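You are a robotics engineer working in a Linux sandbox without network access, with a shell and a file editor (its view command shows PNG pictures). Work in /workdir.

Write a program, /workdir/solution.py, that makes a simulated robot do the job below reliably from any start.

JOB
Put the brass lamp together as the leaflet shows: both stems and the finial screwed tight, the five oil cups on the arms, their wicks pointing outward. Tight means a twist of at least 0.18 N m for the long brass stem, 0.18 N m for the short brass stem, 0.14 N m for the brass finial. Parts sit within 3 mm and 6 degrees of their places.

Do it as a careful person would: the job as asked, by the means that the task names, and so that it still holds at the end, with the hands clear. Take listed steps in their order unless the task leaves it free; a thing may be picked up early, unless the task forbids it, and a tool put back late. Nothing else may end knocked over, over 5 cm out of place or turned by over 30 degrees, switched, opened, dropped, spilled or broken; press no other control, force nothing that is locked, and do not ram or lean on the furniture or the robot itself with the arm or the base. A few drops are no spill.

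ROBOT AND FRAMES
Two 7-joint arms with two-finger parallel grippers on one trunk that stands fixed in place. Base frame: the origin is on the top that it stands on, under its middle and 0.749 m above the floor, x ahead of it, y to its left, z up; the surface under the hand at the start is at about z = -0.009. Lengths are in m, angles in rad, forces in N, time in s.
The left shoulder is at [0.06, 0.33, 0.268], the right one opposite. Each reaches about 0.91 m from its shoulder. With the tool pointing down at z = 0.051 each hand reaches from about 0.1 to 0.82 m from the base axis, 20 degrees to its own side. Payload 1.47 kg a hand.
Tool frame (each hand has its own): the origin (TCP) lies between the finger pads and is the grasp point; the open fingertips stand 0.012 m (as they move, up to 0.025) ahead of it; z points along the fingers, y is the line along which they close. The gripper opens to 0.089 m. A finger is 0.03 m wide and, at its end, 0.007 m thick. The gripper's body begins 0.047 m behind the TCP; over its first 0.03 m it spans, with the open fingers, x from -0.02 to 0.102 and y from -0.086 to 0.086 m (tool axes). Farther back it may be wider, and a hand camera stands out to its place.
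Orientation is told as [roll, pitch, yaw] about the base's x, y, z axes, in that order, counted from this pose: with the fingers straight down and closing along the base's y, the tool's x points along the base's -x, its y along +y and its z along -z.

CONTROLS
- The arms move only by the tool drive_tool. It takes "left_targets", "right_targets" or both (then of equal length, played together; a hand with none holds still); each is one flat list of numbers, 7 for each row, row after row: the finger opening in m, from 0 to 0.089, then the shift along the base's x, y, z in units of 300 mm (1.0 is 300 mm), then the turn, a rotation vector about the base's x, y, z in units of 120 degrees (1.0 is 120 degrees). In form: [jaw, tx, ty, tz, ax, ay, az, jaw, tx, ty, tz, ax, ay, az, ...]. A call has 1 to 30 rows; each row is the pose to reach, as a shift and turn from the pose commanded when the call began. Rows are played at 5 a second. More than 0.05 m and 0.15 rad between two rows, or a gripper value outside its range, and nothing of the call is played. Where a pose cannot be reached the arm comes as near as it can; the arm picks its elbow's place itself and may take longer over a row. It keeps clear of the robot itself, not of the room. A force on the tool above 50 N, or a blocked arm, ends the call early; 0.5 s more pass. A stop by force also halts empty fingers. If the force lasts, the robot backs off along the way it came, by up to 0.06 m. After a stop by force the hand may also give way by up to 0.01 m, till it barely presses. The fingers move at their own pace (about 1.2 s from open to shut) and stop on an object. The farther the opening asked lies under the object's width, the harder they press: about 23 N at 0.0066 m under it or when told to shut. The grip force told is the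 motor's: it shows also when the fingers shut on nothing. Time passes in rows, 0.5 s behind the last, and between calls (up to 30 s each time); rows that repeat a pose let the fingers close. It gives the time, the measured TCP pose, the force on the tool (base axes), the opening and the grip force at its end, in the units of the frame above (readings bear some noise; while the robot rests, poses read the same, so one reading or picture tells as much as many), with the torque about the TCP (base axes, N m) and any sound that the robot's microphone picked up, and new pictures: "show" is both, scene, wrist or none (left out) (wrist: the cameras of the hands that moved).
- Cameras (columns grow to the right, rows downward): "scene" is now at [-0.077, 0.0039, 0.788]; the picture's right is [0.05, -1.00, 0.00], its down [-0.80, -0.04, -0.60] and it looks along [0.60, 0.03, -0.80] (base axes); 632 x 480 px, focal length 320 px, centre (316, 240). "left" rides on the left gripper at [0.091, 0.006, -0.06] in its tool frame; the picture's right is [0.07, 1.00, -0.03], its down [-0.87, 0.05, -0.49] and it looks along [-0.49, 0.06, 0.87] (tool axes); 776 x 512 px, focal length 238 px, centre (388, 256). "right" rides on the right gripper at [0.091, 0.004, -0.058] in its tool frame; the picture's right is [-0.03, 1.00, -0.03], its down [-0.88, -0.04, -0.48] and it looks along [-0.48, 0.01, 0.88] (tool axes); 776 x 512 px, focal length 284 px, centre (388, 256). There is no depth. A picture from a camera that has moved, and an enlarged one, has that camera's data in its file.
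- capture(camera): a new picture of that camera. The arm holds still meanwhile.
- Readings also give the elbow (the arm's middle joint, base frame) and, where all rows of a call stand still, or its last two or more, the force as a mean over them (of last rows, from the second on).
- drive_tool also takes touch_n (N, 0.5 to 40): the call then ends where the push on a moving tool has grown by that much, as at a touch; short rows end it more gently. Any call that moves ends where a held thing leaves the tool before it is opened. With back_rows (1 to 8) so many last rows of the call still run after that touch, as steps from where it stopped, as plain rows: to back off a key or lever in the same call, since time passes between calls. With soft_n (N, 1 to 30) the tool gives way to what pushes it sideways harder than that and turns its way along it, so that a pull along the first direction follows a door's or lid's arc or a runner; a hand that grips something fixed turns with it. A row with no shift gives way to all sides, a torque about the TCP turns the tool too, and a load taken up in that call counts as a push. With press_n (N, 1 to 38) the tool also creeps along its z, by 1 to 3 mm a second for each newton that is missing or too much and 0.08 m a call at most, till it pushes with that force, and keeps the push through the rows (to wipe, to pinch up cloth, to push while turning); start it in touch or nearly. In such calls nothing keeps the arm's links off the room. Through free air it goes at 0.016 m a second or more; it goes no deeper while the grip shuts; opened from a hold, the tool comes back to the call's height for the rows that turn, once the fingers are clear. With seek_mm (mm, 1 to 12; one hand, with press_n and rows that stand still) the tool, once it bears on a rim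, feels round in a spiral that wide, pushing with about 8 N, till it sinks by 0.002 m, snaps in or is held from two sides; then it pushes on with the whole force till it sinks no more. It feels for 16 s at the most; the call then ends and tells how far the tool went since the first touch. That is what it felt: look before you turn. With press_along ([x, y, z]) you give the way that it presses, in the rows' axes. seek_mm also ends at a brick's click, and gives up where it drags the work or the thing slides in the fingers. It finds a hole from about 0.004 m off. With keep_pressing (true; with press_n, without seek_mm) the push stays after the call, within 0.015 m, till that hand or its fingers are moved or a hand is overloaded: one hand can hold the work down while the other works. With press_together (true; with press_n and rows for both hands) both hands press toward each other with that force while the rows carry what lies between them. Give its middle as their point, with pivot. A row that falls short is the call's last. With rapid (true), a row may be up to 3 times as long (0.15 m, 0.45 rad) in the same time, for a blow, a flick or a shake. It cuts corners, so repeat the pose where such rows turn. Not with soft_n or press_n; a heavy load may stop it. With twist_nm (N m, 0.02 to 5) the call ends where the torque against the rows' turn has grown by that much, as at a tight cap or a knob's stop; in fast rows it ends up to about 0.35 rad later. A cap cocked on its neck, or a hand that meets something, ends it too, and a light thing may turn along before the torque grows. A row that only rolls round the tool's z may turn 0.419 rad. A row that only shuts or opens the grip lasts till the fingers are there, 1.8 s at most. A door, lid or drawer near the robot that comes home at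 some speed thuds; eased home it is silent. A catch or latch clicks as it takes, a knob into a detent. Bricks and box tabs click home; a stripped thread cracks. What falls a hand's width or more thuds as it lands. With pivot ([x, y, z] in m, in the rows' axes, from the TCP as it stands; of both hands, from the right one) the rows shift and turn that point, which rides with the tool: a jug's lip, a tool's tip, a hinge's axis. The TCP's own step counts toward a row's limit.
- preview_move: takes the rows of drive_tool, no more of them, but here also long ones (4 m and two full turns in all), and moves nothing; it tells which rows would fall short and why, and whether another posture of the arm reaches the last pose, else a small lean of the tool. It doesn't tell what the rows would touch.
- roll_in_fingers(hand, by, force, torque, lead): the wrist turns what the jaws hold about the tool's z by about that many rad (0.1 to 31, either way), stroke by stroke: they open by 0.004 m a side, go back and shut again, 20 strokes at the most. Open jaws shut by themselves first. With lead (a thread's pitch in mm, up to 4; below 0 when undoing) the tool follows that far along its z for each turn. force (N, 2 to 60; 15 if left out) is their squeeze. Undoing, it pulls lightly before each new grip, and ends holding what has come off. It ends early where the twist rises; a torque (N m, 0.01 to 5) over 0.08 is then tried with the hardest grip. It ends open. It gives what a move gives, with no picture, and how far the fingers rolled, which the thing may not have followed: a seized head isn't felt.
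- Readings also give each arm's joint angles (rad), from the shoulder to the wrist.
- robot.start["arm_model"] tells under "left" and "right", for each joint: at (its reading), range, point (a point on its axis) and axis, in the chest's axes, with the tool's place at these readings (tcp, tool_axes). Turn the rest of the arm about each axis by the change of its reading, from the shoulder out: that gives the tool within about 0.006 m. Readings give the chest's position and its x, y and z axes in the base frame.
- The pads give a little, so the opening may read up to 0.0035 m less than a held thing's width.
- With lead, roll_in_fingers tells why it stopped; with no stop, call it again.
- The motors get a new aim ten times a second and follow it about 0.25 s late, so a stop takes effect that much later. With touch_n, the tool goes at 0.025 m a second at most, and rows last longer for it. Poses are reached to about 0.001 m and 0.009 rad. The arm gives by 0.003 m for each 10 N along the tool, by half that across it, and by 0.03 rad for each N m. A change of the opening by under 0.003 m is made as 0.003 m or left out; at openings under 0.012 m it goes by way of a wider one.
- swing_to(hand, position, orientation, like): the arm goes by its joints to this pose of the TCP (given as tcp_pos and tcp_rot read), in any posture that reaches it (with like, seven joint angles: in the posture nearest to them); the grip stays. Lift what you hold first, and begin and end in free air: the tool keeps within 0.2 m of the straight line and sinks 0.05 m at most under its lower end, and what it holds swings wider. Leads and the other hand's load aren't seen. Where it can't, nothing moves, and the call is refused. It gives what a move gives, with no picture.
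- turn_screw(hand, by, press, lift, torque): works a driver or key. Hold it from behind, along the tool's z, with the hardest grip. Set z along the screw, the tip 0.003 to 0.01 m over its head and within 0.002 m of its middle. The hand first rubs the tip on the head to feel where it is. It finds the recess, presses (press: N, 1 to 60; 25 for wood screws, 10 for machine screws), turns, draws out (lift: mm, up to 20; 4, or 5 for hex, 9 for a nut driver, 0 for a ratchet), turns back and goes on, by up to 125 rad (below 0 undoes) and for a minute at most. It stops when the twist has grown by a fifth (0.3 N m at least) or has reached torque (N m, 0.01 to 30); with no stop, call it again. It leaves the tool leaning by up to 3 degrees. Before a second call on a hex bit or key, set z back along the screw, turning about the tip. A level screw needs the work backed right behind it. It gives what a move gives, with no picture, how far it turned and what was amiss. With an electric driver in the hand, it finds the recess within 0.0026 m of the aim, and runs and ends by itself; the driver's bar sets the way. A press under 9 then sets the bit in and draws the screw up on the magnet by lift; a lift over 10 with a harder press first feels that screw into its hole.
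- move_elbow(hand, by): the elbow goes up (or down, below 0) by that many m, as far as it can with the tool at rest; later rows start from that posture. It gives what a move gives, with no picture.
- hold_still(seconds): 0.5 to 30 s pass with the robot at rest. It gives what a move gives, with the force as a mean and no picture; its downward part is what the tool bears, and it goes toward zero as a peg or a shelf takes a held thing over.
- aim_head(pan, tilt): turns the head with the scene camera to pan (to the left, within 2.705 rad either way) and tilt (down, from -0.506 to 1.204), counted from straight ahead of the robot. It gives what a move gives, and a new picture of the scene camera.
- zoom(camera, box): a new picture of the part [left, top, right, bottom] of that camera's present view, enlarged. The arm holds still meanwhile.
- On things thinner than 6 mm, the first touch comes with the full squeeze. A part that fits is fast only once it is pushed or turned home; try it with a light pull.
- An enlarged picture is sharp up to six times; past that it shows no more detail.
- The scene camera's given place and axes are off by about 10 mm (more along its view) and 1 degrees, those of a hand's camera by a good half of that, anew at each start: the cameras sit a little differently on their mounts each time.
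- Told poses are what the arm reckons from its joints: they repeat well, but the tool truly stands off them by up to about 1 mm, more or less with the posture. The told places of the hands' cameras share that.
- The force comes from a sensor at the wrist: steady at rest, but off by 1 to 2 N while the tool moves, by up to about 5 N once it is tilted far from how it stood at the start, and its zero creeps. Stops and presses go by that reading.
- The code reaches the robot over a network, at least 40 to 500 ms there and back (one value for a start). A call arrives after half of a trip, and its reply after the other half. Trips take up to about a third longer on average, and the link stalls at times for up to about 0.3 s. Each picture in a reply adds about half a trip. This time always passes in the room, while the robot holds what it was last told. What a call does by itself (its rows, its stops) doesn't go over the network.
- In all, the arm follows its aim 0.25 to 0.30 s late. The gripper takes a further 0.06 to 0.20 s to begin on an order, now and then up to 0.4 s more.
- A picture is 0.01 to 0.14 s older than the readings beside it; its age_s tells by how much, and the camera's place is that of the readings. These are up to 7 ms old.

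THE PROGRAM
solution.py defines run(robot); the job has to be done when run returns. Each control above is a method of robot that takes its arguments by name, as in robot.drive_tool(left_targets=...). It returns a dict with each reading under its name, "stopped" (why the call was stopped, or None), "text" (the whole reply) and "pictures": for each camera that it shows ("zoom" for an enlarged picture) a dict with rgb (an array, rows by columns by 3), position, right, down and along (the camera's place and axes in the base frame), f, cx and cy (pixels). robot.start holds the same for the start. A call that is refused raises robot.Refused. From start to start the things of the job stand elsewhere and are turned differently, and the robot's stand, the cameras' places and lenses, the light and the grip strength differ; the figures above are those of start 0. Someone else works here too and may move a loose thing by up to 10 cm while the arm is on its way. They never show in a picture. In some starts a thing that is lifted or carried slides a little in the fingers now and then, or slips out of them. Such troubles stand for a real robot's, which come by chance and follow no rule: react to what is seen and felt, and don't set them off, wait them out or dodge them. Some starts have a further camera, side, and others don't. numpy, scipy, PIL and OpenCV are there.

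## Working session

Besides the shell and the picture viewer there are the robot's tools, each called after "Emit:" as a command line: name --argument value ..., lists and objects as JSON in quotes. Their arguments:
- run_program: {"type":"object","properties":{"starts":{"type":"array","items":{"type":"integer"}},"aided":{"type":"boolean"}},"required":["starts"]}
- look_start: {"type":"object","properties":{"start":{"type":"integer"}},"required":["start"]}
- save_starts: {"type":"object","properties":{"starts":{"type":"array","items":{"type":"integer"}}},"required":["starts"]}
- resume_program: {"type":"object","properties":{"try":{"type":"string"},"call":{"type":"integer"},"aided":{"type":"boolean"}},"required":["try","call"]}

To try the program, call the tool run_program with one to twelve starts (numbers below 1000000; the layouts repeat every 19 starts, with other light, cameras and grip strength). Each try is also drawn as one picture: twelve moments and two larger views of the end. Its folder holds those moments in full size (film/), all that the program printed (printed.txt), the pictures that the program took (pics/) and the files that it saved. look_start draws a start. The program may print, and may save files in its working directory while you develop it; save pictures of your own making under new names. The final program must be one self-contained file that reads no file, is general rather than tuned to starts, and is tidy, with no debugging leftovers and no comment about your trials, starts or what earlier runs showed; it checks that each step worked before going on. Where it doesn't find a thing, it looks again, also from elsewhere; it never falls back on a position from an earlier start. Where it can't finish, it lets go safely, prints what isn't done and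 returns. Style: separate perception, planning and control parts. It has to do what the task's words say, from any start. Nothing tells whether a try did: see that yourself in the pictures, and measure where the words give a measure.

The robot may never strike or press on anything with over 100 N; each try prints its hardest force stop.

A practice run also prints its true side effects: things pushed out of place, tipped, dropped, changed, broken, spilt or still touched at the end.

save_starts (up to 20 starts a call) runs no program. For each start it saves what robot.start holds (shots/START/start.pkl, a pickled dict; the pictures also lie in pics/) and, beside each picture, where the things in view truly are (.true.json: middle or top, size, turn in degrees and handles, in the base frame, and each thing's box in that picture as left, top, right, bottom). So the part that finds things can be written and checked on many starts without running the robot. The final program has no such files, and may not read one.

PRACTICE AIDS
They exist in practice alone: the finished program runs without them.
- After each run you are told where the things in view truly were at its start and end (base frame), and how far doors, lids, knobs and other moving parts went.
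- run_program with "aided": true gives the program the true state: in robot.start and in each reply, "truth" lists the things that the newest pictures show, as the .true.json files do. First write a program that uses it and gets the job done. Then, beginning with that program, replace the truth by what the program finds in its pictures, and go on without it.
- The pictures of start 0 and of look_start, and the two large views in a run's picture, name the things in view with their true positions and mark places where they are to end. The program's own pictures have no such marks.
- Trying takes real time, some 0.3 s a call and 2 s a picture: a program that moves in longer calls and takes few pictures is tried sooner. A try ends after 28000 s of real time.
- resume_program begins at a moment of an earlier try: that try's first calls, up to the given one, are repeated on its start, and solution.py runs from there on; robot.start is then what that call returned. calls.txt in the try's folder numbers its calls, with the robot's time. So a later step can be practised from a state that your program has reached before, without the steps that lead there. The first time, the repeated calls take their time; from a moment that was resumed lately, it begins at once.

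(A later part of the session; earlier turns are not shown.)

```bash
cd /workdir && cat src/40_plan.py src/42_grasp.py
```

```text
# ======================================================================================
# Planning
# ======================================================================================


class Arm:
    """The kinematics of one arm."""

    LEAST_ELBOW_BEND = 0.62
    THICKNESS = np.array([70] * 4 + [75] + [60] * 5 + [70, 60, 50]) * MM

    def __init__(self, start, name):
        model = start["arm_model"][name]
        chest = Pose(np.transpose(start["chest axes"]), start["chest position"])
        self.zero, self.limits = np.array(model["at"]), np.array(model["range"]) + [0.04, -0.04]
        self.limits[3, 0] = self.LEAST_ELBOW_BEND
        self.points, self.axes = chest.out(model["point"]), unit(model["axis"] @ chest.R.T)
        self.tool = chest @ Pose(np.transpose(model["tool_axes"]), model["tcp"])
        self.crosses = np.array([np.cross(np.eye(3), axis) for axis in self.axes])
        self.shoulder = self.points[0]

    def forward(self, joints):
        """The tool's pose, and a point on each joint's axis and that axis."""
        angles = (joints - self.zero)[:, None, None]
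        turns = np.eye(3) + np.sin(angles) * self.crosses + (1 - np.cos(angles)) * self.crosses @ self.crosses
        R, shift, points, axes = np.eye(3), np.zeros(3), np.empty((7, 3)), np.empty((7, 3))
        for i in range(7):
            points[i], axes[i] = R @ self.points[i] + shift, R @ self.axes[i]
            R = R @ turns[i]
            shift = points[i] - R @ self.points[i]
        return Pose(R, shift) @ self.tool, points, axes

    def track(self, pose, joints, ease=0.0):
        """The joint angles that the least motion to the pose ends in, or None if out of reach.
        With ease, the upper arm and the forearm untwist on the way."""
        for _ in range(25):
            tool, points, axes = self.forward(joints)
            error = np.concatenate([pose.p - tool.p, 0.3 * turn_between(tool, pose)])
            if norm(error) < 0.5 * MM:
                within = (joints > self.limits[:, 0]) & (joints < self.limits[:, 1])
                return joints if within.all() else None
            jacobian = np.vstack([np.cross(axes, tool.p - points).T, 0.3 * axes.T])
            wish = -ease * joints * [0, 0, 1, 0, 0.3, 0, 0]
            step = wish + jacobian.T @ np.linalg.solve(jacobian @ jacobian.T + 1e-4 * np.eye(6),
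                                                       error - jacobian @ wish)
            joints = joints + step * min(1, 0.3 / np.abs(step).max())
        return None

    def posture(self, pose):
        """Joint angles with the elbow up that reach the pose, or None."""
        bearing = heading(pose.p - 0.2 * pose.z - self.shoulder)
        yaw = heading(turn_onto(pose.z, -UP) @ pose.R[:, 0])
        joints = np.array([bearing * self.axes[0, 2], 0.4, 0, 1.5, 0, 1.1, 0])
        tool, _, axes = self.forward(joints)
        joints[6] = wrap(yaw - heading(tool.R[:, 0])) * axes[6, 2]
        return self.track(pose, joints, ease=0.2)

    def strain(self, joints):
        """Grows from 0 as joints near their limits."""
        spare = np.abs(joints[:, None] - self.limits).min(1)
        return float((np.maximum(1 - spare / [0.6, 0.6, 0.6, 0.3, 0.6, 0.5, 1.0], 0) ** 2).sum())

    def spine(self, joints):
        """The middles of balls, with the radii THICKNESS, that cover the links."""
        tool, points, _ = self.forward(joints)
        return np.vstack([np.linspace(points[1], points[2], 4), points[3],
                          np.linspace(points[2], points[4], 7)[1:], tool.out([(0, 0, -0.25), (0, 0, -0.19)])])


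def hand_points(gap, spacing):
    return hand_skin(round(float(gap), 3), spacing)


def moving_points(hand):
    """Points on a hand and its load, in the tool frame."""
    points = hand_points(max(hand.gap, hand.jaw), 6 * MM)
    return np.vstack([points, hand.load.skin(6 * MM)]) if hand.load else points


def link_room(world, arm, postures):
    """The least distance of the arm's links from the things."""
    return world.room(np.array([arm.spine(joints) for joints in postures]), Arm.THICKNESS)


def arms_apart(hand, postures, other_joints):
    """The least distance of the arm and its hand from the other ones, less a margin."""
    def balls(arm, joints):
        tool = arm.forward(joints)[0]
        return np.vstack([arm.spine(joints), tool.out([(0, 0, -0.1), (0, 0, -0.02), (0.09, 0, -0.08)])])

    radii = np.r_[Arm.THICKNESS, 80 * MM, 60 * MM, 30 * MM]
    own = np.array([balls(hand.arm, joints) for joints in postures])
    apart = norm(own[:, :, None] - balls(hand.other.arm, other_joints)) - radii[:, None] - radii
    return apart.min() - 15 * MM


def arm_room(world, hand, postures):
    return min(arms_apart(hand, postures, hand.other.joints), link_room(world, hand.arm, postures))


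def straight(start, goal, stride=45 * MM, sweep=0.14):
    """Poses along a straight line, at most a stride and a sweep apart, the start left out."""
    shift, spin = goal.p - start.p, turn_between(start, goal)
    count = int(max(norm(shift) / stride, norm(spin) / sweep)) + 1
    return [Pose(turn(spin * share) @ start.R, start.p + shift * share)
            for share in np.arange(1, count + 1) / count]


def postures_along(arm, joints, poses):
    postures = []
    for pose in poses:
        joints = arm.track(pose, joints)
        if joints is None:
            return None
        postures.append(joints)
    return postures


def detours(start, goal, home):
    """Ways from start to goal, shortest first: the points between which the tool also turns."""
    ways = []
    for height, pull, by_home in itertools.product((0, 0.1, 0.16, 0.22, 0.28, 0.34, 0.4),
                                                   (0, 0.08), (False, True)):
        ends = [end + pull * unit(level(home - end)) for end in (start, goal)]
        points = [ends[0], level(home) + UP * min(start[2], goal[2]), ends[1]] if by_home else ends
        ways.append(np.maximum(points, [-np.inf, -np.inf, height]))
    ways = {way.tobytes(): way for way in ways}.values()
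    return sorted(ways, key=lambda way: norm(np.diff([start, *way, goal], axis=0)).sum())


def plan_route(world, hand, goal, onward=()):
    """Poses that lead the hand and its load to the goal, clear of all that is known, and leave
    the arm able to go on through the onward poses. None if there is no such way."""
    last = hand.arm.posture(goal)
    if last is None:
        return None
    start, points = hand.pose, moving_points(hand)
    start_room, goal_room = (world.room(pose.out(points)) for pose in (start, goal))
    if goal_room < 0:
        return None
    least_arm_room = min(5 * MM, arm_room(world, hand, [hand.joints]) - 5 * MM)
    axes = [hand.arm.forward(joints)[0] for joints in np.linspace(hand.joints, last, 9)]
    sweep = sum(norm(turn_between(a, b)) for a, b in itertools.pairwise(axes))
    for way in detours(start.p, goal.p, hand.home.p):
        marks = np.r_[0, np.cumsum(norm(np.diff(way, axis=0)) + 1e-9)]
        shares = np.linspace(0, 1, int(max(marks[-1] / (42 * MM), sweep / 0.125)) + 2)
        corners = [Pose(hand.arm.forward(hand.joints + share * (last - hand.joints))[0].R,
                        [np.interp(share * marks[-1], marks, column) for column in way.T]) for share in shares]
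        corners[0].R, corners[-1].R = start.R, goal.R
        legs = [(a, b) for a, b in itertools.pairwise([start, *corners, goal])
                if norm(b.p - a.p) + norm(turn_between(a, b)) > 1e-6]
        poses = [pose for leg in legs for pose in straight(*leg)] or [goal]
        checks = [pose for leg in legs for pose in straight(*leg, 15 * MM)]
        if all(world.room(pose.out(points)) > min(20 * MM, start_room - 2 * MM + 0.1 * norm(pose.p - start.p),
                                                  goal_room - 2 * MM + 0.1 * norm(pose.p - goal.p))
               for pose in checks):
            postures = postures_along(hand.arm, hand.joints, [*poses, *onward])
            if postures and arm_room(world, hand, postures) > least_arm_room:
                return poses
    return None


def tool_axes(yaw, lean=0.0):
    """Fingers down and the camera toward the yaw; with a lean, the fingers swing toward it too."""
    return turn_z(yaw + np.pi) @ turn_y(lean) @ FINGERS_DOWN


def aim(hand, eye, target, yaw):
    """The tool pose that has the camera at the eye, looking at the target."""
    R = tool_axes(yaw, angle_between(hand.camera.z, UP))
    R = turn_onto(R @ hand.camera.z, np.subtract(target, eye)) @ R
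    return Pose(R, eye - R @ hand.camera.p)


def survey_poses(hand, lift=0.0):
    """Poses that show the hand's half of the table from above, with the camera turned and leaning
    in many ways so that its mount can be told from the pictures."""
    stations = [((0.60, 0.36, 0.34), (0.46, 0.33), 0.0), ((0.56, 0.43, 0.26), (0.58, 0.33), 1.3),
                ((0.65, 0.23, 0.25), (0.65, 0.20), 0.0), ((0.62, 0.06, 0.27), (0.54, 0.12), -0.9),
                ((0.48, 0.07, 0.29), (0.48, 0.06), -1.6), ((0.46, 0.27, 0.28), (0.42, 0.33), -1.2)]
    mirror = np.array([1, hand.side, 1])
    return [aim(hand, eye * mirror + lift * UP, (*target, 0) * mirror, yaw * hand.side)
            for eye, target, yaw in stations]
def effort(world, arm, poses):
    """How awkward it is for an arm to go through the poses; infinite if it can't."""
    first = arm.posture(poses[0])
    postures = first is not None and postures_along(arm, first, poses)
    if not postures or (room := link_room(world, arm, postures)) < 12 * MM:
        return np.inf
    return max(map(arm.strain, postures)) + max(1 - room / (50 * MM), 0)


def tightness(world, points, poses, ignore=()):
    """0 if the points of a hand have room at all the poses, more if little, infinite if none."""
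    placed = np.array([pose.out(points) for pose in poses])
    if world.room(placed, ignore=ignore) < 1 * MM:
        return np.inf
    return max(2.4 - world.room(placed + 4 * MM * UP, ignore=ignore) / (2.5 * MM), 0) ** 2


@dataclass(eq=False)
class Hold:
    """A place where the pads can take a part, in millimetres and degrees. The tool has one of the
    yaws and leans against the part's axis, the fingertips pass the place by one of the depths, and
    they open wider than it by one of the spares. The first of each is the best."""

    place: tuple
    width: float
    leans: tuple
    depths: tuple = (9, 6, 3)
    yaws: tuple = tuple(range(0, 360, 10))
    spares: tuple = (14, 9, 5)
    cost: float = 0.0


def both_ways(most):
    return tuple(sorted(range(-most, most + 1, 10), key=abs))


SIDEWAYS = (-70, -60, -80, -50, -90, 70, 60, 80, 50, 90)
HOLDS = {
    "dish": [Hold((0, 0, 11), 28.2, both_ways(30), (5, 2))],
    "long stem": [Hold((0, 0, 27), 31, SIDEWAYS), Hold((0, 0, 44), 31.2, SIDEWAYS, cost=1.5),
                  Hold((0, 0, 40), 31.2, both_ways(40), (14, 8))],
    "collar": [Hold((0, 0, 7), 41.4, both_ways(20), (5.3, 3.5, 1.5)), Hold((0, 0, 7), 41.4, SIDEWAYS, cost=2)],
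    "short stem": [Hold((0, 0, 18), 28.2, SIDEWAYS), Hold((0, 0, 42), 26, SIDEWAYS, cost=2),
                   Hold((0, 0, 44), 26, both_ways(40), (14, 8))],
    "wheel": [Hold(revolve(-11, 12, np.radians(yaw)), 46.5, both_ways(20), (9, 6), (yaw, yaw + 180), (28, 18))
              for yaw in range(0, 360, 72)],
    "finial": [Hold((0, 0, 18), 26.8, SIDEWAYS), Hold((0, 0, 40), 23.2, SIDEWAYS, cost=3),
               Hold((0, 0, 12), 26.8, both_ways(30), (8, 4))],
    "cup": [Hold((0, 0, 25.4), 31.8, both_ways(90), yaws=(0, 180)),
            Hold((0, 0, 25.4), 31.8, both_ways(90), yaws=(36, 144, 216, 324), cost=0.6),
            Hold((5.3, 0, 26.5), 44, both_ways(90), yaws=(90, 270), cost=3)],
}
APPROACH, LIFT, HOVER = 45 * MM, 38 * MM, 20 * MM


@dataclass(eq=False)
class Grasp:
    """A way to take a part: the tool's pose in the part's frame, and the gaps shut and open.
    Grasps of one kind differ only by a turn about the part's axis."""

    part: Body
    pose: Pose
    width: float
    opening: float
    cost: float
    kind: tuple

    @property
    def tool(self):
        return self.part.pose @ self.pose


def grasps(part, holds):
    """All the ways to take a part by these holds from more or less above."""
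    for hold in holds:
        width = hold.width * MM * part.scale
        for yaw, (rank, lean) in itertools.product(hold.yaws, enumerate(hold.leans)):
            R = tool_axes(np.radians(yaw), np.radians(lean))
            slant = angle_between(part.pose.R @ R[:, 2], -UP)
            cost = hold.cost + 0.2 * rank + (slant / 0.7) ** 2 + 3 * abs(part.pose.R[2] @ R[:, 1])
            for depth, spare in itertools.product(hold.depths, hold.spares) if slant < 1.35 else ():
                pose = Pose(R, np.multiply(hold.place, MM * part.scale))
                yield Grasp(part, pose.backed(fingertip_reach(width) - depth * MM), width, width + spare * MM,
                            cost + 0.6 * hold.depths.index(depth) ** 2 + 0.6 * hold.spares.index(spare) ** 2,
                            (hold, lean, depth))


def pick_cost(world, hand, grasp):
    tool, part = grasp.tool, grasp.part
    wide, shut = hand_points(grasp.opening, 3 * MM), hand_points(grasp.width, 3 * MM)
    way_in = [tool.backed(share * APPROACH) for share in (1, 0.6, 0.3, 0.15, 0)]
    cost = tightness(world, shut, [tool, tool.shifted(LIFT * UP)], [part])
    if cost < np.inf and min(part.distance(pose.out(wide)).min() for pose in way_in) > 1.2 * MM:
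        cost = max(cost, tightness(world, wide, way_in, [part]))
        if cost < np.inf:
            return cost + effort(world, hand.arm, [way_in[0], tool, tool.shifted(LIFT * UP)])
    return np.inf


def resting_pose(world, seat, R):
    """Where a part with these axes comes to rest in a seat. Only a cup has to point one way."""
    pose = world.lamp.part(seat).pose.shifted(THREAD * bool(seat.twist) * UP)
    return pose if seat.name == "cup" else Pose(turn_onto(R[:, 2], UP) @ R, pose.p)


def entry_height(world, seat):
    """How far above its resting pose a part meets the stud or the socket."""
    return seat.entry * world.scale - THREAD * bool(seat.twist)


def plan_placing(world, hand, load, opening, seats, ignore=(), near=None):
    """The best seat for a load: the cost, the seat and the tool's pose there. A pose that was
    planned before is kept near, if it can be."""
    best, points = (np.inf, None, None), hand_points(opening, 3 * MM)
    for seat in seats:
        for yaw in circle(1 if seat.name == "cup" else 24):
            tool = resting_pose(world, seat, turn_z(yaw)) @ load.pose.inverse()
            poses = [tool.shifted((entry_height(world, seat) + HOVER) * UP), tool, tool.backed(APPROACH)]
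            cost = 3 * norm(turn_between(near, tool)) if near else 0
            if cost < best[0]:
                cost += effort(world, hand.arm, poses)
            if cost < best[0]:
                wrist_room = world.room(tool.out(WRIST.skin(9 * MM)), ignore=ignore)
                cost += tightness(world, points, poses, ignore) + max(2 - wrist_room / (10 * MM), 0) ** 2
            if cost < best[0]:
                best = cost, seat, tool
    return best


def plan_transfer(world, hands, parts, seats):
    """The best way to bring one of the parts to one of the seats: the hand, the grasp, the seat and
    the tool's pose there. None if there is no way."""
    options = [(grasp.cost + 4 * norm(part.centre - hand.home.p), hand, grasp)
               for part in parts for grasp in grasps(part, HOLDS[part.name]) for hand in hands]
    least, best, placings = np.inf, None, {}
    for cost, hand, grasp in sorted(options, key=lambda option: option[0]):
        if cost > least - 0.1:
            break
        key = hand, grasp if grasp.part.name == "cup" else grasp.kind
        if cost + placings.get(key, (0,))[0] < least and (cost := cost + pick_cost(world, hand, grasp)) < least:
            if key not in placings:
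                load = grasp.part.at(grasp.pose.inverse())
                placings[key] = plan_placing(world, hand, load, grasp.width + 10 * MM, seats, [grasp.part])
            if cost + placings[key][0] < least:
                least, best = cost + placings[key][0], (hand, grasp, *placings[key][1:])
    return best


def watch_poses(world, hand, other_tool, target):
    """Poses, best first, in which a hand shows the target from the side while the other hand works
    on it: at best at right angles to that hand's own view."""
    other_joints = hand.other.arm.posture(other_tool)
    other_view = unit(level((other_tool @ hand.other.camera).p - target))
    blockers = [Body("hand", shape, other_tool) for shape in (jaw_shape(0.032), WRIST)] + world.bodies
    options = []
    for bearing, rise, distance in itertools.product(circle(24), (0.26, 0.5), (0.3, 0.36)):
        way = revolve(np.cos(rise), np.sin(rise), bearing)
        eye = target + distance * way
        pose = aim(hand, eye, target, bearing)
        if norm(pose.backed(0.2).p - hand.arm.shoulder) > 0.75 or (cost := effort(world, hand.arm, [pose])) == np.inf:
            continue
        marks = target + 8 * MM * way + np.outer((-8 * MM, -4 * MM, 0, 4 * MM), UP)
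        hidden = np.any([body.shape.hides(body.local(marks), body.local(eye), 2 * MM) for body in blockers], 0)
        if (world.room(pose.out(hand_points(hand.WIDEST, 6 * MM))) > 30 * MM
                and arms_apart(hand, [hand.arm.posture(pose)], other_joints) > 20 * MM):
            cost += 4 * hidden.mean() + 3 * (way @ other_view) ** 2 + rise + 3 * norm(pose.p - hand.pose.p)
            options.append((cost, pose))
    return [pose for _, pose in sorted(options, key=lambda option: option[0])]


def screwing_poses(world, hand, part):
    """Poses, best first, in which a hand can turn an upright part from above, its palm close over it."""
    top = part.skin(3 * MM)[:, 2].max()
    height = max(top - PALM + 4 * MM, part.pose.p[2] + fingertip_reach(0.028) + 3 * MM)
    poses = [Pose(tool_axes(yaw), level(part.centre) + height * UP) for yaw in circle(12)]
    costs = [effort(world, hand.arm, [pose.backed(HOVER), pose]) for pose in poses]
    return sorted(zip(costs, poses), key=lambda option: option[0] + 0.2 * norm(turn_between(hand.pose, option[1])))


def plan_drawing_near(world, hands):
    """The shift along the table that brings a far lamp within easy reach, clear of the other things."""
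    lamp, rest = world.lamp, World()
    rest.table, rest.fixtures, rest.loose = -np.inf, world.fixtures, world.loose
    rim = lamp.part(SEATS[0]).point(revolve(65 * MM, 5 * MM, circle(60)))

    def cost(shift):
        rooms = [rest.room(rim + share * shift) for share in np.linspace(0, 1, 6)]
        far = min(norm(level(lamp.pose.p + shift - hand.arm.shoulder)) for hand in hands)
        strayed = norm(lamp.pose.p + shift - lamp.first_place)
        excess = np.maximum([far - 0.64, far - 0.665, strayed - 42 * MM, 25 * MM - rooms[-1], norm(shift)], 0)
        return excess @ (1, 6, 3, 1, 0.1) if min(rooms) > min(5 * MM, rooms[0] - MM) else np.inf

    shifts = [revolve(length * MM, 0, way) for length in (0, 20, 30, 40, 60, 80, 110, 140) for way in circle(16)]
    return min(shifts, key=cost)
```

```bash
cd /workdir && cat src/50_control.py src/60_job.py exp/dbg.py build.sh
```

```text
# ======================================================================================
# Control
# ======================================================================================


class Link:
    """The robot and its newest readings."""

    def __init__(self, robot):
        self.robot, self.readings = robot, dict(robot.start)

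    def call(self, control, **arguments):
        try:
            reply = getattr(self.robot, control)(**arguments)
        except self.robot.Refused as refusal:
            raise Setback(f"{control} was refused: {refusal}") from refusal
        self.readings.update(reply)
        return reply


class Hand:
    """One arm with its gripper and its camera. The load is a body in the tool frame."""

    WIDEST = 0.088

    def __init__(self, link, name):
        self.link, self.name, self.lens = link, name, Lens()
        self.arm = Arm(link.readings, name)
        self.side = np.sign(self.arm.shoulder[1])
        self.home = Pose(tool_axes(0), (0.46, 0.36 * self.side, 0.32))
        self.jaw, self.load, self.other = min(self.gap, self.WIDEST), None, None
        picture = link.readings["pictures"].get(name) or link.call("capture", camera=name)["pictures"][name]
        self.wide = View(picture, self.lens, [])
        self.told_camera = self.pose.inverse() @ self.wide.told

    def _reading(self, key):
        return np.array(self.link.readings[f"{self.name}_{key}"], float)

    @property
    def pose(self):
        roll, pitch, yaw = self._reading("tcp_rot")
        return Pose(turn_z(yaw) @ turn_y(pitch) @ turn([roll, 0, 0]) @ FINGERS_DOWN, self._reading("tcp_pos"))

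    @property
    def joints(self):
        return self._reading("joint angles")

    @property
    def force(self):
        return self._reading("force")

    @property
    def torque(self):
        return self._reading("wrist_torque")

    @property
    def gap(self):
        return float(self._reading("finger_gap"))

    @property
    def camera(self):
        """The camera's pose in the tool frame."""
        return self.told_camera @ self.lens.mount

    def _drive(self, shifts, spins, **options):
        """Plays rows of shifts and turns. Tells why the robot stopped short, or None."""
        rows = np.column_stack([[self.jaw] * len(shifts), np.divide(shifts, 0.3), np.degrees(spins) / 120])
        reply = self.link.call("drive_tool", **{f"{self.name}_targets": rows.ravel().tolist()}, **options)
        return reply["stopped"]

    def follow(self, poses, **options):
        """Drives through the poses, one a row. The arm's aim goes in steps of a millimetre and
        half a degree, so nothing finer is asked of it."""
        for first in range(0, len(poses), 30):
            start, rows = self.pose, poses[first:first + 30]
            spins = np.array([turn_between(start, pose) for pose in rows])
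            stopped = self._drive([(pose.p - start.p).round(3) for pose in rows],
                                  spins * (norm(spins) > 0.008)[:, None], **options)
            if stopped:
                return stopped
        return None

    def move(self, goal, stride=45 * MM, **options):
        return self.follow(straight(self.pose, goal, stride), **options)

    def roll(self, angle, sink=0.0, rate=0.4, **options):
        """Turns about the tool's axis, by the rate in each row, and goes along that axis."""
        count = int(abs(angle) / rate) + 1
        steps = np.outer(np.arange(1, count + 1) / count, self.pose.z)
        return self._drive(steps * sink, steps * angle, **options)

    @property
    def free_roll(self):
        """How far the wrist can roll back and on."""
        return np.sort((self.arm.limits[6] + (0.1, -0.1) - self.joints[6]) * (self.arm.axes[6] @ self.arm.tool.z))

    def open(self, opening):
        self.jaw, self.load = min(opening, self.WIDEST), None
        self.follow([self.pose])

    def grip(self, width):
        """Shuts the fingers with their full force on something of this width. Tells if it is there."""
        self.jaw = max(width - 16 * MM, 0)
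        self.follow([self.pose])
        return self.holds and abs(self.gap - width) < 7 * MM

    @property
    def holds(self):
        return self.gap > self.jaw + 3 * MM

    def untwist(self, world):
        """The elbow wanders as the tool is driven about; in free air, this brings it back up."""
        posture = self.arm.posture(self.pose)
        if posture is None or np.abs(posture - self.joints).max() < 0.3:
            return
        postures, points = np.linspace(self.joints, posture, 7), moving_points(self)
        room = min(world.room(self.arm.forward(joints)[0].out(points)) for joints in postures)
        if room > 15 * MM and arm_room(world, self, postures) > 5 * MM:
            with contextlib.suppress(Setback):
                self.link.call("swing_to", hand=self.name, position=self.pose.p.tolist(),
                               orientation=self._reading("tcp_rot").tolist(), like=posture.tolist())

    def travel(self, world, goal, onward=()):
        """Goes to the goal through free air. False, and no move, if there is no way."""
        self.untwist(world)
        route = plan_route(world, self, goal, onward)
        if route is None:
            return False
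        stopped = self.follow(route)
        if stopped or norm(self.pose.p - goal.p) > 10 * MM:
            raise Setback(f"the {self.name} hand did not get there: {stopped}")
        return True

    def faces(self, target):
        """Whether the target is near enough and within the camera's picture."""
        camera = self.pose @ self.camera
        return norm(target - camera.p) < 0.5 and self.wide.holds(self.wide.pixels(target, camera), 10)

    def look(self, target=None, radius=None):
        """A new view: the whole picture, or the ball of that radius round the target, enlarged."""
        if target is None:
            picture = self.link.call("capture", camera=self.name)["pictures"][self.name]
        else:
            ball = target + radius * unit(list(itertools.product((-1, 0, 1), repeat=3)))
            pixels = self.wide.pixels(ball, self.pose @ self.camera)
            box = np.r_[pixels.min(0).clip(0, self.wide.size - 41), pixels.max(0).clip(40, self.wide.size - 1)]
            picture = self.link.call("zoom", camera=self.name, box=box.round().tolist())["pictures"]["zoom"]
        blockers = [Body("hand", jaw_shape(round(hand.gap, 3)), hand.pose) for hand in (self, self.other)]
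        return View(picture, self.lens, [*blockers, Body("hand", WRIST, self.other.pose)])
# ======================================================================================
# Job
# ======================================================================================


class Assembly:
    """The steps of the leaflet. Each one checks its result and raises a setback if that is amiss."""

    def __init__(self, robot):
        link = Link(robot)
        self.world, self.hands = World(), [Hand(link, name) for name in HANDS]
        self.hands[0].other, self.hands[1].other = self.hands[::-1]
        self.surveys = 0

    # ---- getting about and looking ----

    def go(self, hand, goal, onward=()):
        """Travels to the goal; if there is no way, first the other hand and then this one go home."""
        for mover in (None, hand.other, hand):
            if mover:
                mover.travel(self.world, mover.home)
            if hand.travel(self.world, goal, onward):
                return
        raise Setback(f"the {hand.name} hand finds no way")

    def go_home(self):
        for hand in self.hands:
            if not hand.travel(self.world, hand.home):
                hand.move(hand.pose.shifted(max(hand.home.p[2] - hand.pose.p[2], 0) * UP))
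        for hand in self.hands:
            if norm(hand.pose.p - hand.home.p) > 10 * MM:
                self.go(hand, hand.home)

    def survey(self):
        """Looks over the whole table with both hands, each time from another height."""
        lift, views = (0, 70 * MM, 30 * MM)[self.surveys % 3], []
        self.surveys += 1
        self.go_home()
        for hand in self.hands:
            hand.jaw = hand.WIDEST
            for pose in survey_poses(hand, lift):
                if self.world.room(pose.out(moving_points(hand))) > 20 * MM and hand.travel(self.world, pose):
                    views.append(hand.look())
            self.go(hand, hand.home)
        read_table(self.world, views)

    def views_of(self, target, radius):
        return [hand.look(target, radius) for hand in self.hands if hand.faces(target)]

    def post_watch(self, hand, other_tool, target):
        """Brings a hand to where its camera shows the other hand's work from the side."""
        hand.jaw = hand.WIDEST
        for pose in watch_poses(self.world, hand, other_tool, target)[:6]:
            if hand.travel(self.world, pose):
                return
        self.go(hand, hand.home)

    def check_lamp(self):
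        whole = self.world.lamp.whole
        views = self.views_of(whole.centre, whole.radius + 10 * MM)
        if not locate_lamp(self.world, views):
            locate_lamp(self.world, [hand.look() for hand in self.hands])

    # ---- taking a part ----

    def take(self, hand, grasp):
        world, part, planned = self.world, grasp.part, grasp.tool
        hand.jaw = grasp.opening
        self.go(hand, planned.backed(APPROACH), [planned, planned.shifted(LIFT * UP)])
        others = [body for body in world.bodies if body is not part]
        Fit({part: KNOWN}, [hand.look(part.centre, part.radius + 12 * MM)], others).run(5, 3, 1.5, 1.2)
        note("look", hand, part)
        if part.support < DOUBTFUL:
            world.loose.remove(part)
            raise Setback(f"the {part.name} is no longer where it was")
        if norm(grasp.tool.p - planned.p) > 3 * MM and pick_cost(world, hand, grasp) == np.inf:
            raise Setback(f"the {part.name} has shifted")
        hand.follow(straight(grasp.tool.backed(APPROACH), grasp.tool, 4 * MM), touch_n=5)
        short = (grasp.tool.p - hand.pose.p) @ grasp.tool.z
        note("down", hand, short=short)
        if short > 4 * MM or not hand.grip(grasp.width):
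            world.loose.remove(part)
            self.let_go(hand, grasp.opening)
            raise Setback(f"the fingers missed the {part.name}")
        note("grip", hand, width=grasp.width)
        world.loose.remove(part)
        hand.load = part.at(hand.pose.inverse() @ part.pose)
        hand.move(hand.pose.shifted(LIFT * UP), 8 * MM)
        self.check_load(hand, [hand.look(hand.pose.out(hand.load.centre), part.radius + 10 * MM)])

    def check_load(self, hand, views):
        """The part in a hand, as the views show it."""
        if not hand.holds:
            raise Setback(f"the {hand.load.name} has slipped out")
        part = locate_load(hand.pose, hand.load, views, self.world.parts)
        note("load", hand, part, moved=(hand.pose.inverse() @ part.pose).p - hand.load.pose.p)
        if part.support < DOUBTFUL:
            raise Setback(f"the {part.name} is not seen in the fingers")
        hand.load = part.at(hand.pose.inverse() @ part.pose)
        return part

    def let_go(self, hand, opening):
        hand.open(opening)
        hand.move(hand.pose.backed(APPROACH), 12 * MM)

    # ---- putting it in its place ----

    def insert(self, hand, seat):
        """Lines the load up with its stud or socket, by the views of both hands, and lets it down."""
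        world, entry, misses = self.world, entry_height(self.world, seat), 0
        for _ in range(12):
            base = hand.pose.out(hand.load.pose.p)
            views = self.views_of(base, max(hand.load.radius + 5 * MM, 45 * MM))
            part = self.check_load(hand, views)
            if not measure_joint(world, views, seat, part):
                self.check_lamp()
                continue
            hand.load = part.at(hand.pose.inverse() @ part.pose)
            rest = resting_pose(world, seat, part.pose.R)
            height, aside = (part.pose.p - rest.p)[2], norm(level(part.pose.p - rest.p))
            note("joint", hand, part, off=part.pose.p - rest.p, turn=np.degrees(turn_between(rest, part.pose)) / 1e3)
            if height < 1.8 * MM and aside < 2 * MM:
                return part
            entered = height < entry - 2.5 * MM and aside < 2 * MM
            if not entered:
                goal = rest.shifted((entry + 4 * MM) * UP) @ hand.load.pose.inverse()
                if height < entry + 2 * MM:
                    hand.move(hand.pose.shifted((entry + 4 * MM - height) * UP), 5 * MM)
                    misses += 1
                step = norm(goal.p - hand.pose.p) + 0.1 * norm(turn_between(goal, hand.pose))
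                hand.move(goal.shifted(revolve(0.6 * MM * max(misses - 1, 0), 0, 2.4 * misses)), 8 * MM)
                if step > 4 * MM:
                    continue
                height = entry + 4 * MM
            self.lower(hand, height, 6 if entered else 3)
        raise Setback(f"the {seat.name} does not go into its place")

    def lower(self, hand, depth, touch):
        """Lets the load down gently; where it rubs on one side, the hand gives way to the other."""
        floor, free = hand.pose.p[2] - depth, hand.force
        for _ in range(4):
            stopped = hand.move(Pose(hand.pose.R, level(hand.pose.p) + floor * UP), 1.3 * MM, touch_n=touch)
            push = hand.force - free
            note("lower", hand, left=hand.pose.p[2] - floor, push=push / 1e3, stopped=stopped)
            if not stopped or hand.pose.p[2] < floor + 1.5 * MM or norm(level(push)) < 1.2:
                return
            hand.move(hand.pose.shifted(MM * unit(level(push))))

    def confirm(self, seat, part):
        """The part as it sits after the hand has let go of it."""
        views = self.views_of(part.centre, part.radius + 15 * MM)
        Fit({part: HELD}, views, self.world.lamp.parts()).run(5, 3)
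        seen = measure_joint(self.world, views, seat, part)
        rest = self.world.lamp.part(seat).pose
        note("confirm", None, part, off=part.pose.p - rest.p, turn=np.degrees(turn_between(rest, part.pose)) / 1e3)
        if not seen:
            raise Setback(f"the {seat.name} is not seen in its place")
        return part

    def draw_near(self, hand):
        """Slides a far lamp, which the hand holds, within easy reach."""
        shift = plan_drawing_near(self.world, self.hands)
        if norm(shift):
            start = hand.pose
            hand.move(start.shifted(shift), 3 * MM, touch_n=16)
            self.world.lamp.pose = self.world.lamp.pose.shifted(level(hand.pose.p - start.p))
            note("drawn", hand, shift=shift)

    def mount(self, name):
        """Takes a part of this name and puts it in its place. Gives the seat and the part."""
        world = self.world
        seats = [seat for seat in SEATS if seat.name == name and seat not in world.lamp.seats]
        part = min((part for part in world.loose if part.name == name), key=lambda part: part.centre[2])
        plan = plan_transfer(world, self.hands, [part], seats)
        if plan is None:
            raise Setback(f"there is no way to take the {name}")
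        hand, grasp, seat, tool = plan
        note("plan", hand, kind=str(grasp.kind[1:]), place=np.multiply(grasp.kind[0].place, MM))
        joint = world.lamp.part(seat).point(seat.entry * UP)
        self.post_watch(hand.other, tool.shifted(entry_height(world, seat) * UP), joint)
        self.take(hand, grasp)
        self.check_lamp()
        opening = grasp.width + 10 * MM
        _, seat, tool = plan_placing(world, hand, hand.load, opening, seats, near=tool)
        if seat is None:
            raise Setback(f"the {name} can't be put in place as it is held")
        self.go(hand, tool.shifted((entry_height(world, seat) + HOVER) * UP), [tool])
        part = self.insert(hand, seat)
        if name == "dish":
            self.draw_near(hand)
        part.pose = hand.pose @ hand.load.pose
        self.let_go(hand, opening)
        return seat, self.confirm(seat, part)

    # ---- screwing ----

    def screw(self, seat, part):
        world = self.world
        options = {hand: screwing_poses(world, hand, part) for hand in self.hands}
        hand = min(self.hands, key=lambda hand: options[hand][0][0] + 2 * norm(hand.pose.p - part.centre))
        width = 2 * norm(level(part.skin(3 * MM) - part.centre)).max()
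        self.post_watch(hand.other, options[hand][0][1], part.pose.p)
        hand.jaw = width + 30 * MM
        if not any(cost < np.inf and hand.travel(world, pose.backed(HOVER), [pose]) for cost, pose in options[hand]):
            raise Setback(f"no hand gets over the {seat.name}")
        self.confirm(seat, part)
        tool = screwing_poses(world, hand, part)[0][1]
        tool = Pose(turn_onto(hand.pose.z, -UP) @ hand.pose.R, level(world.lamp.pose.p) + tool.p * UP)
        hand.jaw = width + 14 * MM
        hand.move(tool, 4 * MM, touch_n=5)
        for _ in range(8):
            hand.roll(hand.free_roll[0])
            free = hand.torque
            hand.grip(width)
            note("stroke", hand)
            angle = hand.free_roll[1]
            stopped = hand.roll(angle, round(angle / (2 * np.pi) * PITCH, 3), twist_nm=0.1)
            note("rolled", hand, twist=(hand.torque - free) / 1e3, stopped=stopped)
            hand.open(width + 10 * MM)
            if stopped:
                break
        hand.roll(min(hand.free_roll[1] - 2, 0))
        free, press = hand.torque, {}
        if seat.name != "finial":
            hand.move(hand.pose.shifted(-10 * MM * UP), 1.3 * MM, touch_n=3)
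            note("palm", hand)
            press = {"press_n": 12}
        hand.grip(width)
        for _ in range(3):
            stopped = hand.roll(0.4, rate=0.05, twist_nm=2 * seat.twist, **press)
            twist = (hand.torque - free)[2]
            note("tight", hand, twist=twist / 1e3, stopped=stopped)
            if twist > 1.5 * seat.twist:
                break
        hand.open(width + 14 * MM)
        hand.move(hand.pose.backed(HOVER), 12 * MM)
        part.pose = world.lamp.part(seat).pose
        self.check_lamp()
        world.loose.remove(part)
        self.confirm(seat, world.lamp.part(seat))

    def step(self, name):
        seat, part = self.mount(name)
        if seat.twist:
            self.world.loose.append(part)
            self.screw(seat, part)
        if name == "wheel":
            self.world.lamp.pose = Pose(turn_z(heading(part.pose.R[:, 0])), self.world.lamp.pose.p)
        self.world.lamp.seats = self.world.lamp.seats + [seat]


def run(robot):
    job = Assembly(robot)
    job.survey()
    for seat in SEATS[1:]:
        job.step(seat.name)
    job.go_home()
import pickle,time,traceback
np.set_printoptions(precision=2,suppress=True,linewidth=250)
_J=[]; _TRUTH=[]; _N=[0]
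_KEY={'foot':'foot','dish':'dish','collar':'collar','wheel':'wheel','cup':'oil cup','long stem':'long','short stem':'short','finial':'finial','lamp':'foot'}
def note(tag,hand=None,part=None,**k):
    r=_J[0].hands[0].link.readings; o='%4d %5.0f %-7s'%(_N[0],r['time'],tag)
    if hand: o+=' %s p%s F%s g%.1f/%.0f'%(hand.name[0],(hand.pose.p*1e3).round(1),hand.force.round(1),hand.gap*1e3,r[hand.name+'_grip_force'])
    if part:
        o+=' <%s s%.2f t%.1f'%(part.name,part.support,np.degrees(part.pose.tilt))
        c=[t for t in _TRUTH if _KEY[part.name] in t['name']]
        if c:
            t=min(c,key=lambda t:norm(t['centre']-part.centre)); o+=' T%s t%d y%d'%((np.array(t['centre'])*1e3).round().astype(int),t['tilt'],t['yaw'])
            if part.shape.round: o+=' e%s'%((part.centre-t['centre'])*1e3).round(1)
        o+='>'
    for a,v in k.items(): o+=' %s=%s'%(a,v[:70] if isinstance(v,str) else v if v is None else np.round(np.multiply(v,1e3),2))
    print(o)
def dump_world(w):
    def kind(b): return len(b.shape.solids) if b.name=='tray' else b.shape.solids[0][0].profile/MM if b.name=='clutter' else None
    return w.table,w.scale,[[(b.name,kind(b),b.pose.R,b.pose.p,b.scale) for b in L] for L in (w.fixtures,w.loose)],w.lamp and (w.lamp.pose.R,w.lamp.pose.p,[SEATS.index(s) for s in w.lamp.seats],w.lamp.first_place)
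def _state():
    j=_J[0]
    return dict(world=dump_world(j.world),readings={k:v for k,v in j.hands[0].link.readings.items() if k not in('pictures',)},hands=[dict(jaw=h.jaw,mount=(h.lens.mount.R,h.lens.mount.p),wood=h.lens.wood,told=(h.told_camera.R,h.told_camera.p),f=h.wide.f,load=h.load and (h.load.name,h.load.pose.R,h.load.pose.p)) for h in j.hands])
_init=Assembly.__init__
def _i(s,r): _init(s,r); _J.append(s)
Assembly.__init__=_i
_call=Link.call
def _c(s,control,**a):
    r=_call(s,control,**a); _N[0]+=1
    if r.get('truth') and r.get('pictures'): _TRUTH[:]=r['truth']
    extra=[x for x in r['text'].split('\n') if not x.startswith(('left_','right_','chest','time','head')) and 'joints allow' not in x and x.strip()]
    if extra and control not in ('zoom','capture'): print('      #',_N[0],control,' | '.join(extra)[:200])
    if control in('zoom','capture') and _J:
        p=dict(list(r['pictures'].values())[0]); p['rgb']=cv2.imencode('.png',p['rgb'])[1]
        with open('log.pkl','ab') as f: pickle.dump(dict(n=_N[0],cam=a['camera'],pic=p,**_state()),f)
    return r
Link.call=_c
#!/bin/bash
# usage: build.sh [extra files]
cd /workdir; python - "$@" <<'P'
import glob,sys
open('solution.py','w').write('\n\n\n'.join(open(f).read().strip('\n') for f in sorted(glob.glob('src/*.py'))+sys.argv[1:])+'\n')
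P
python -c "compile(open('solution.py').read(),'s','exec')"; wc -l solution.py
```

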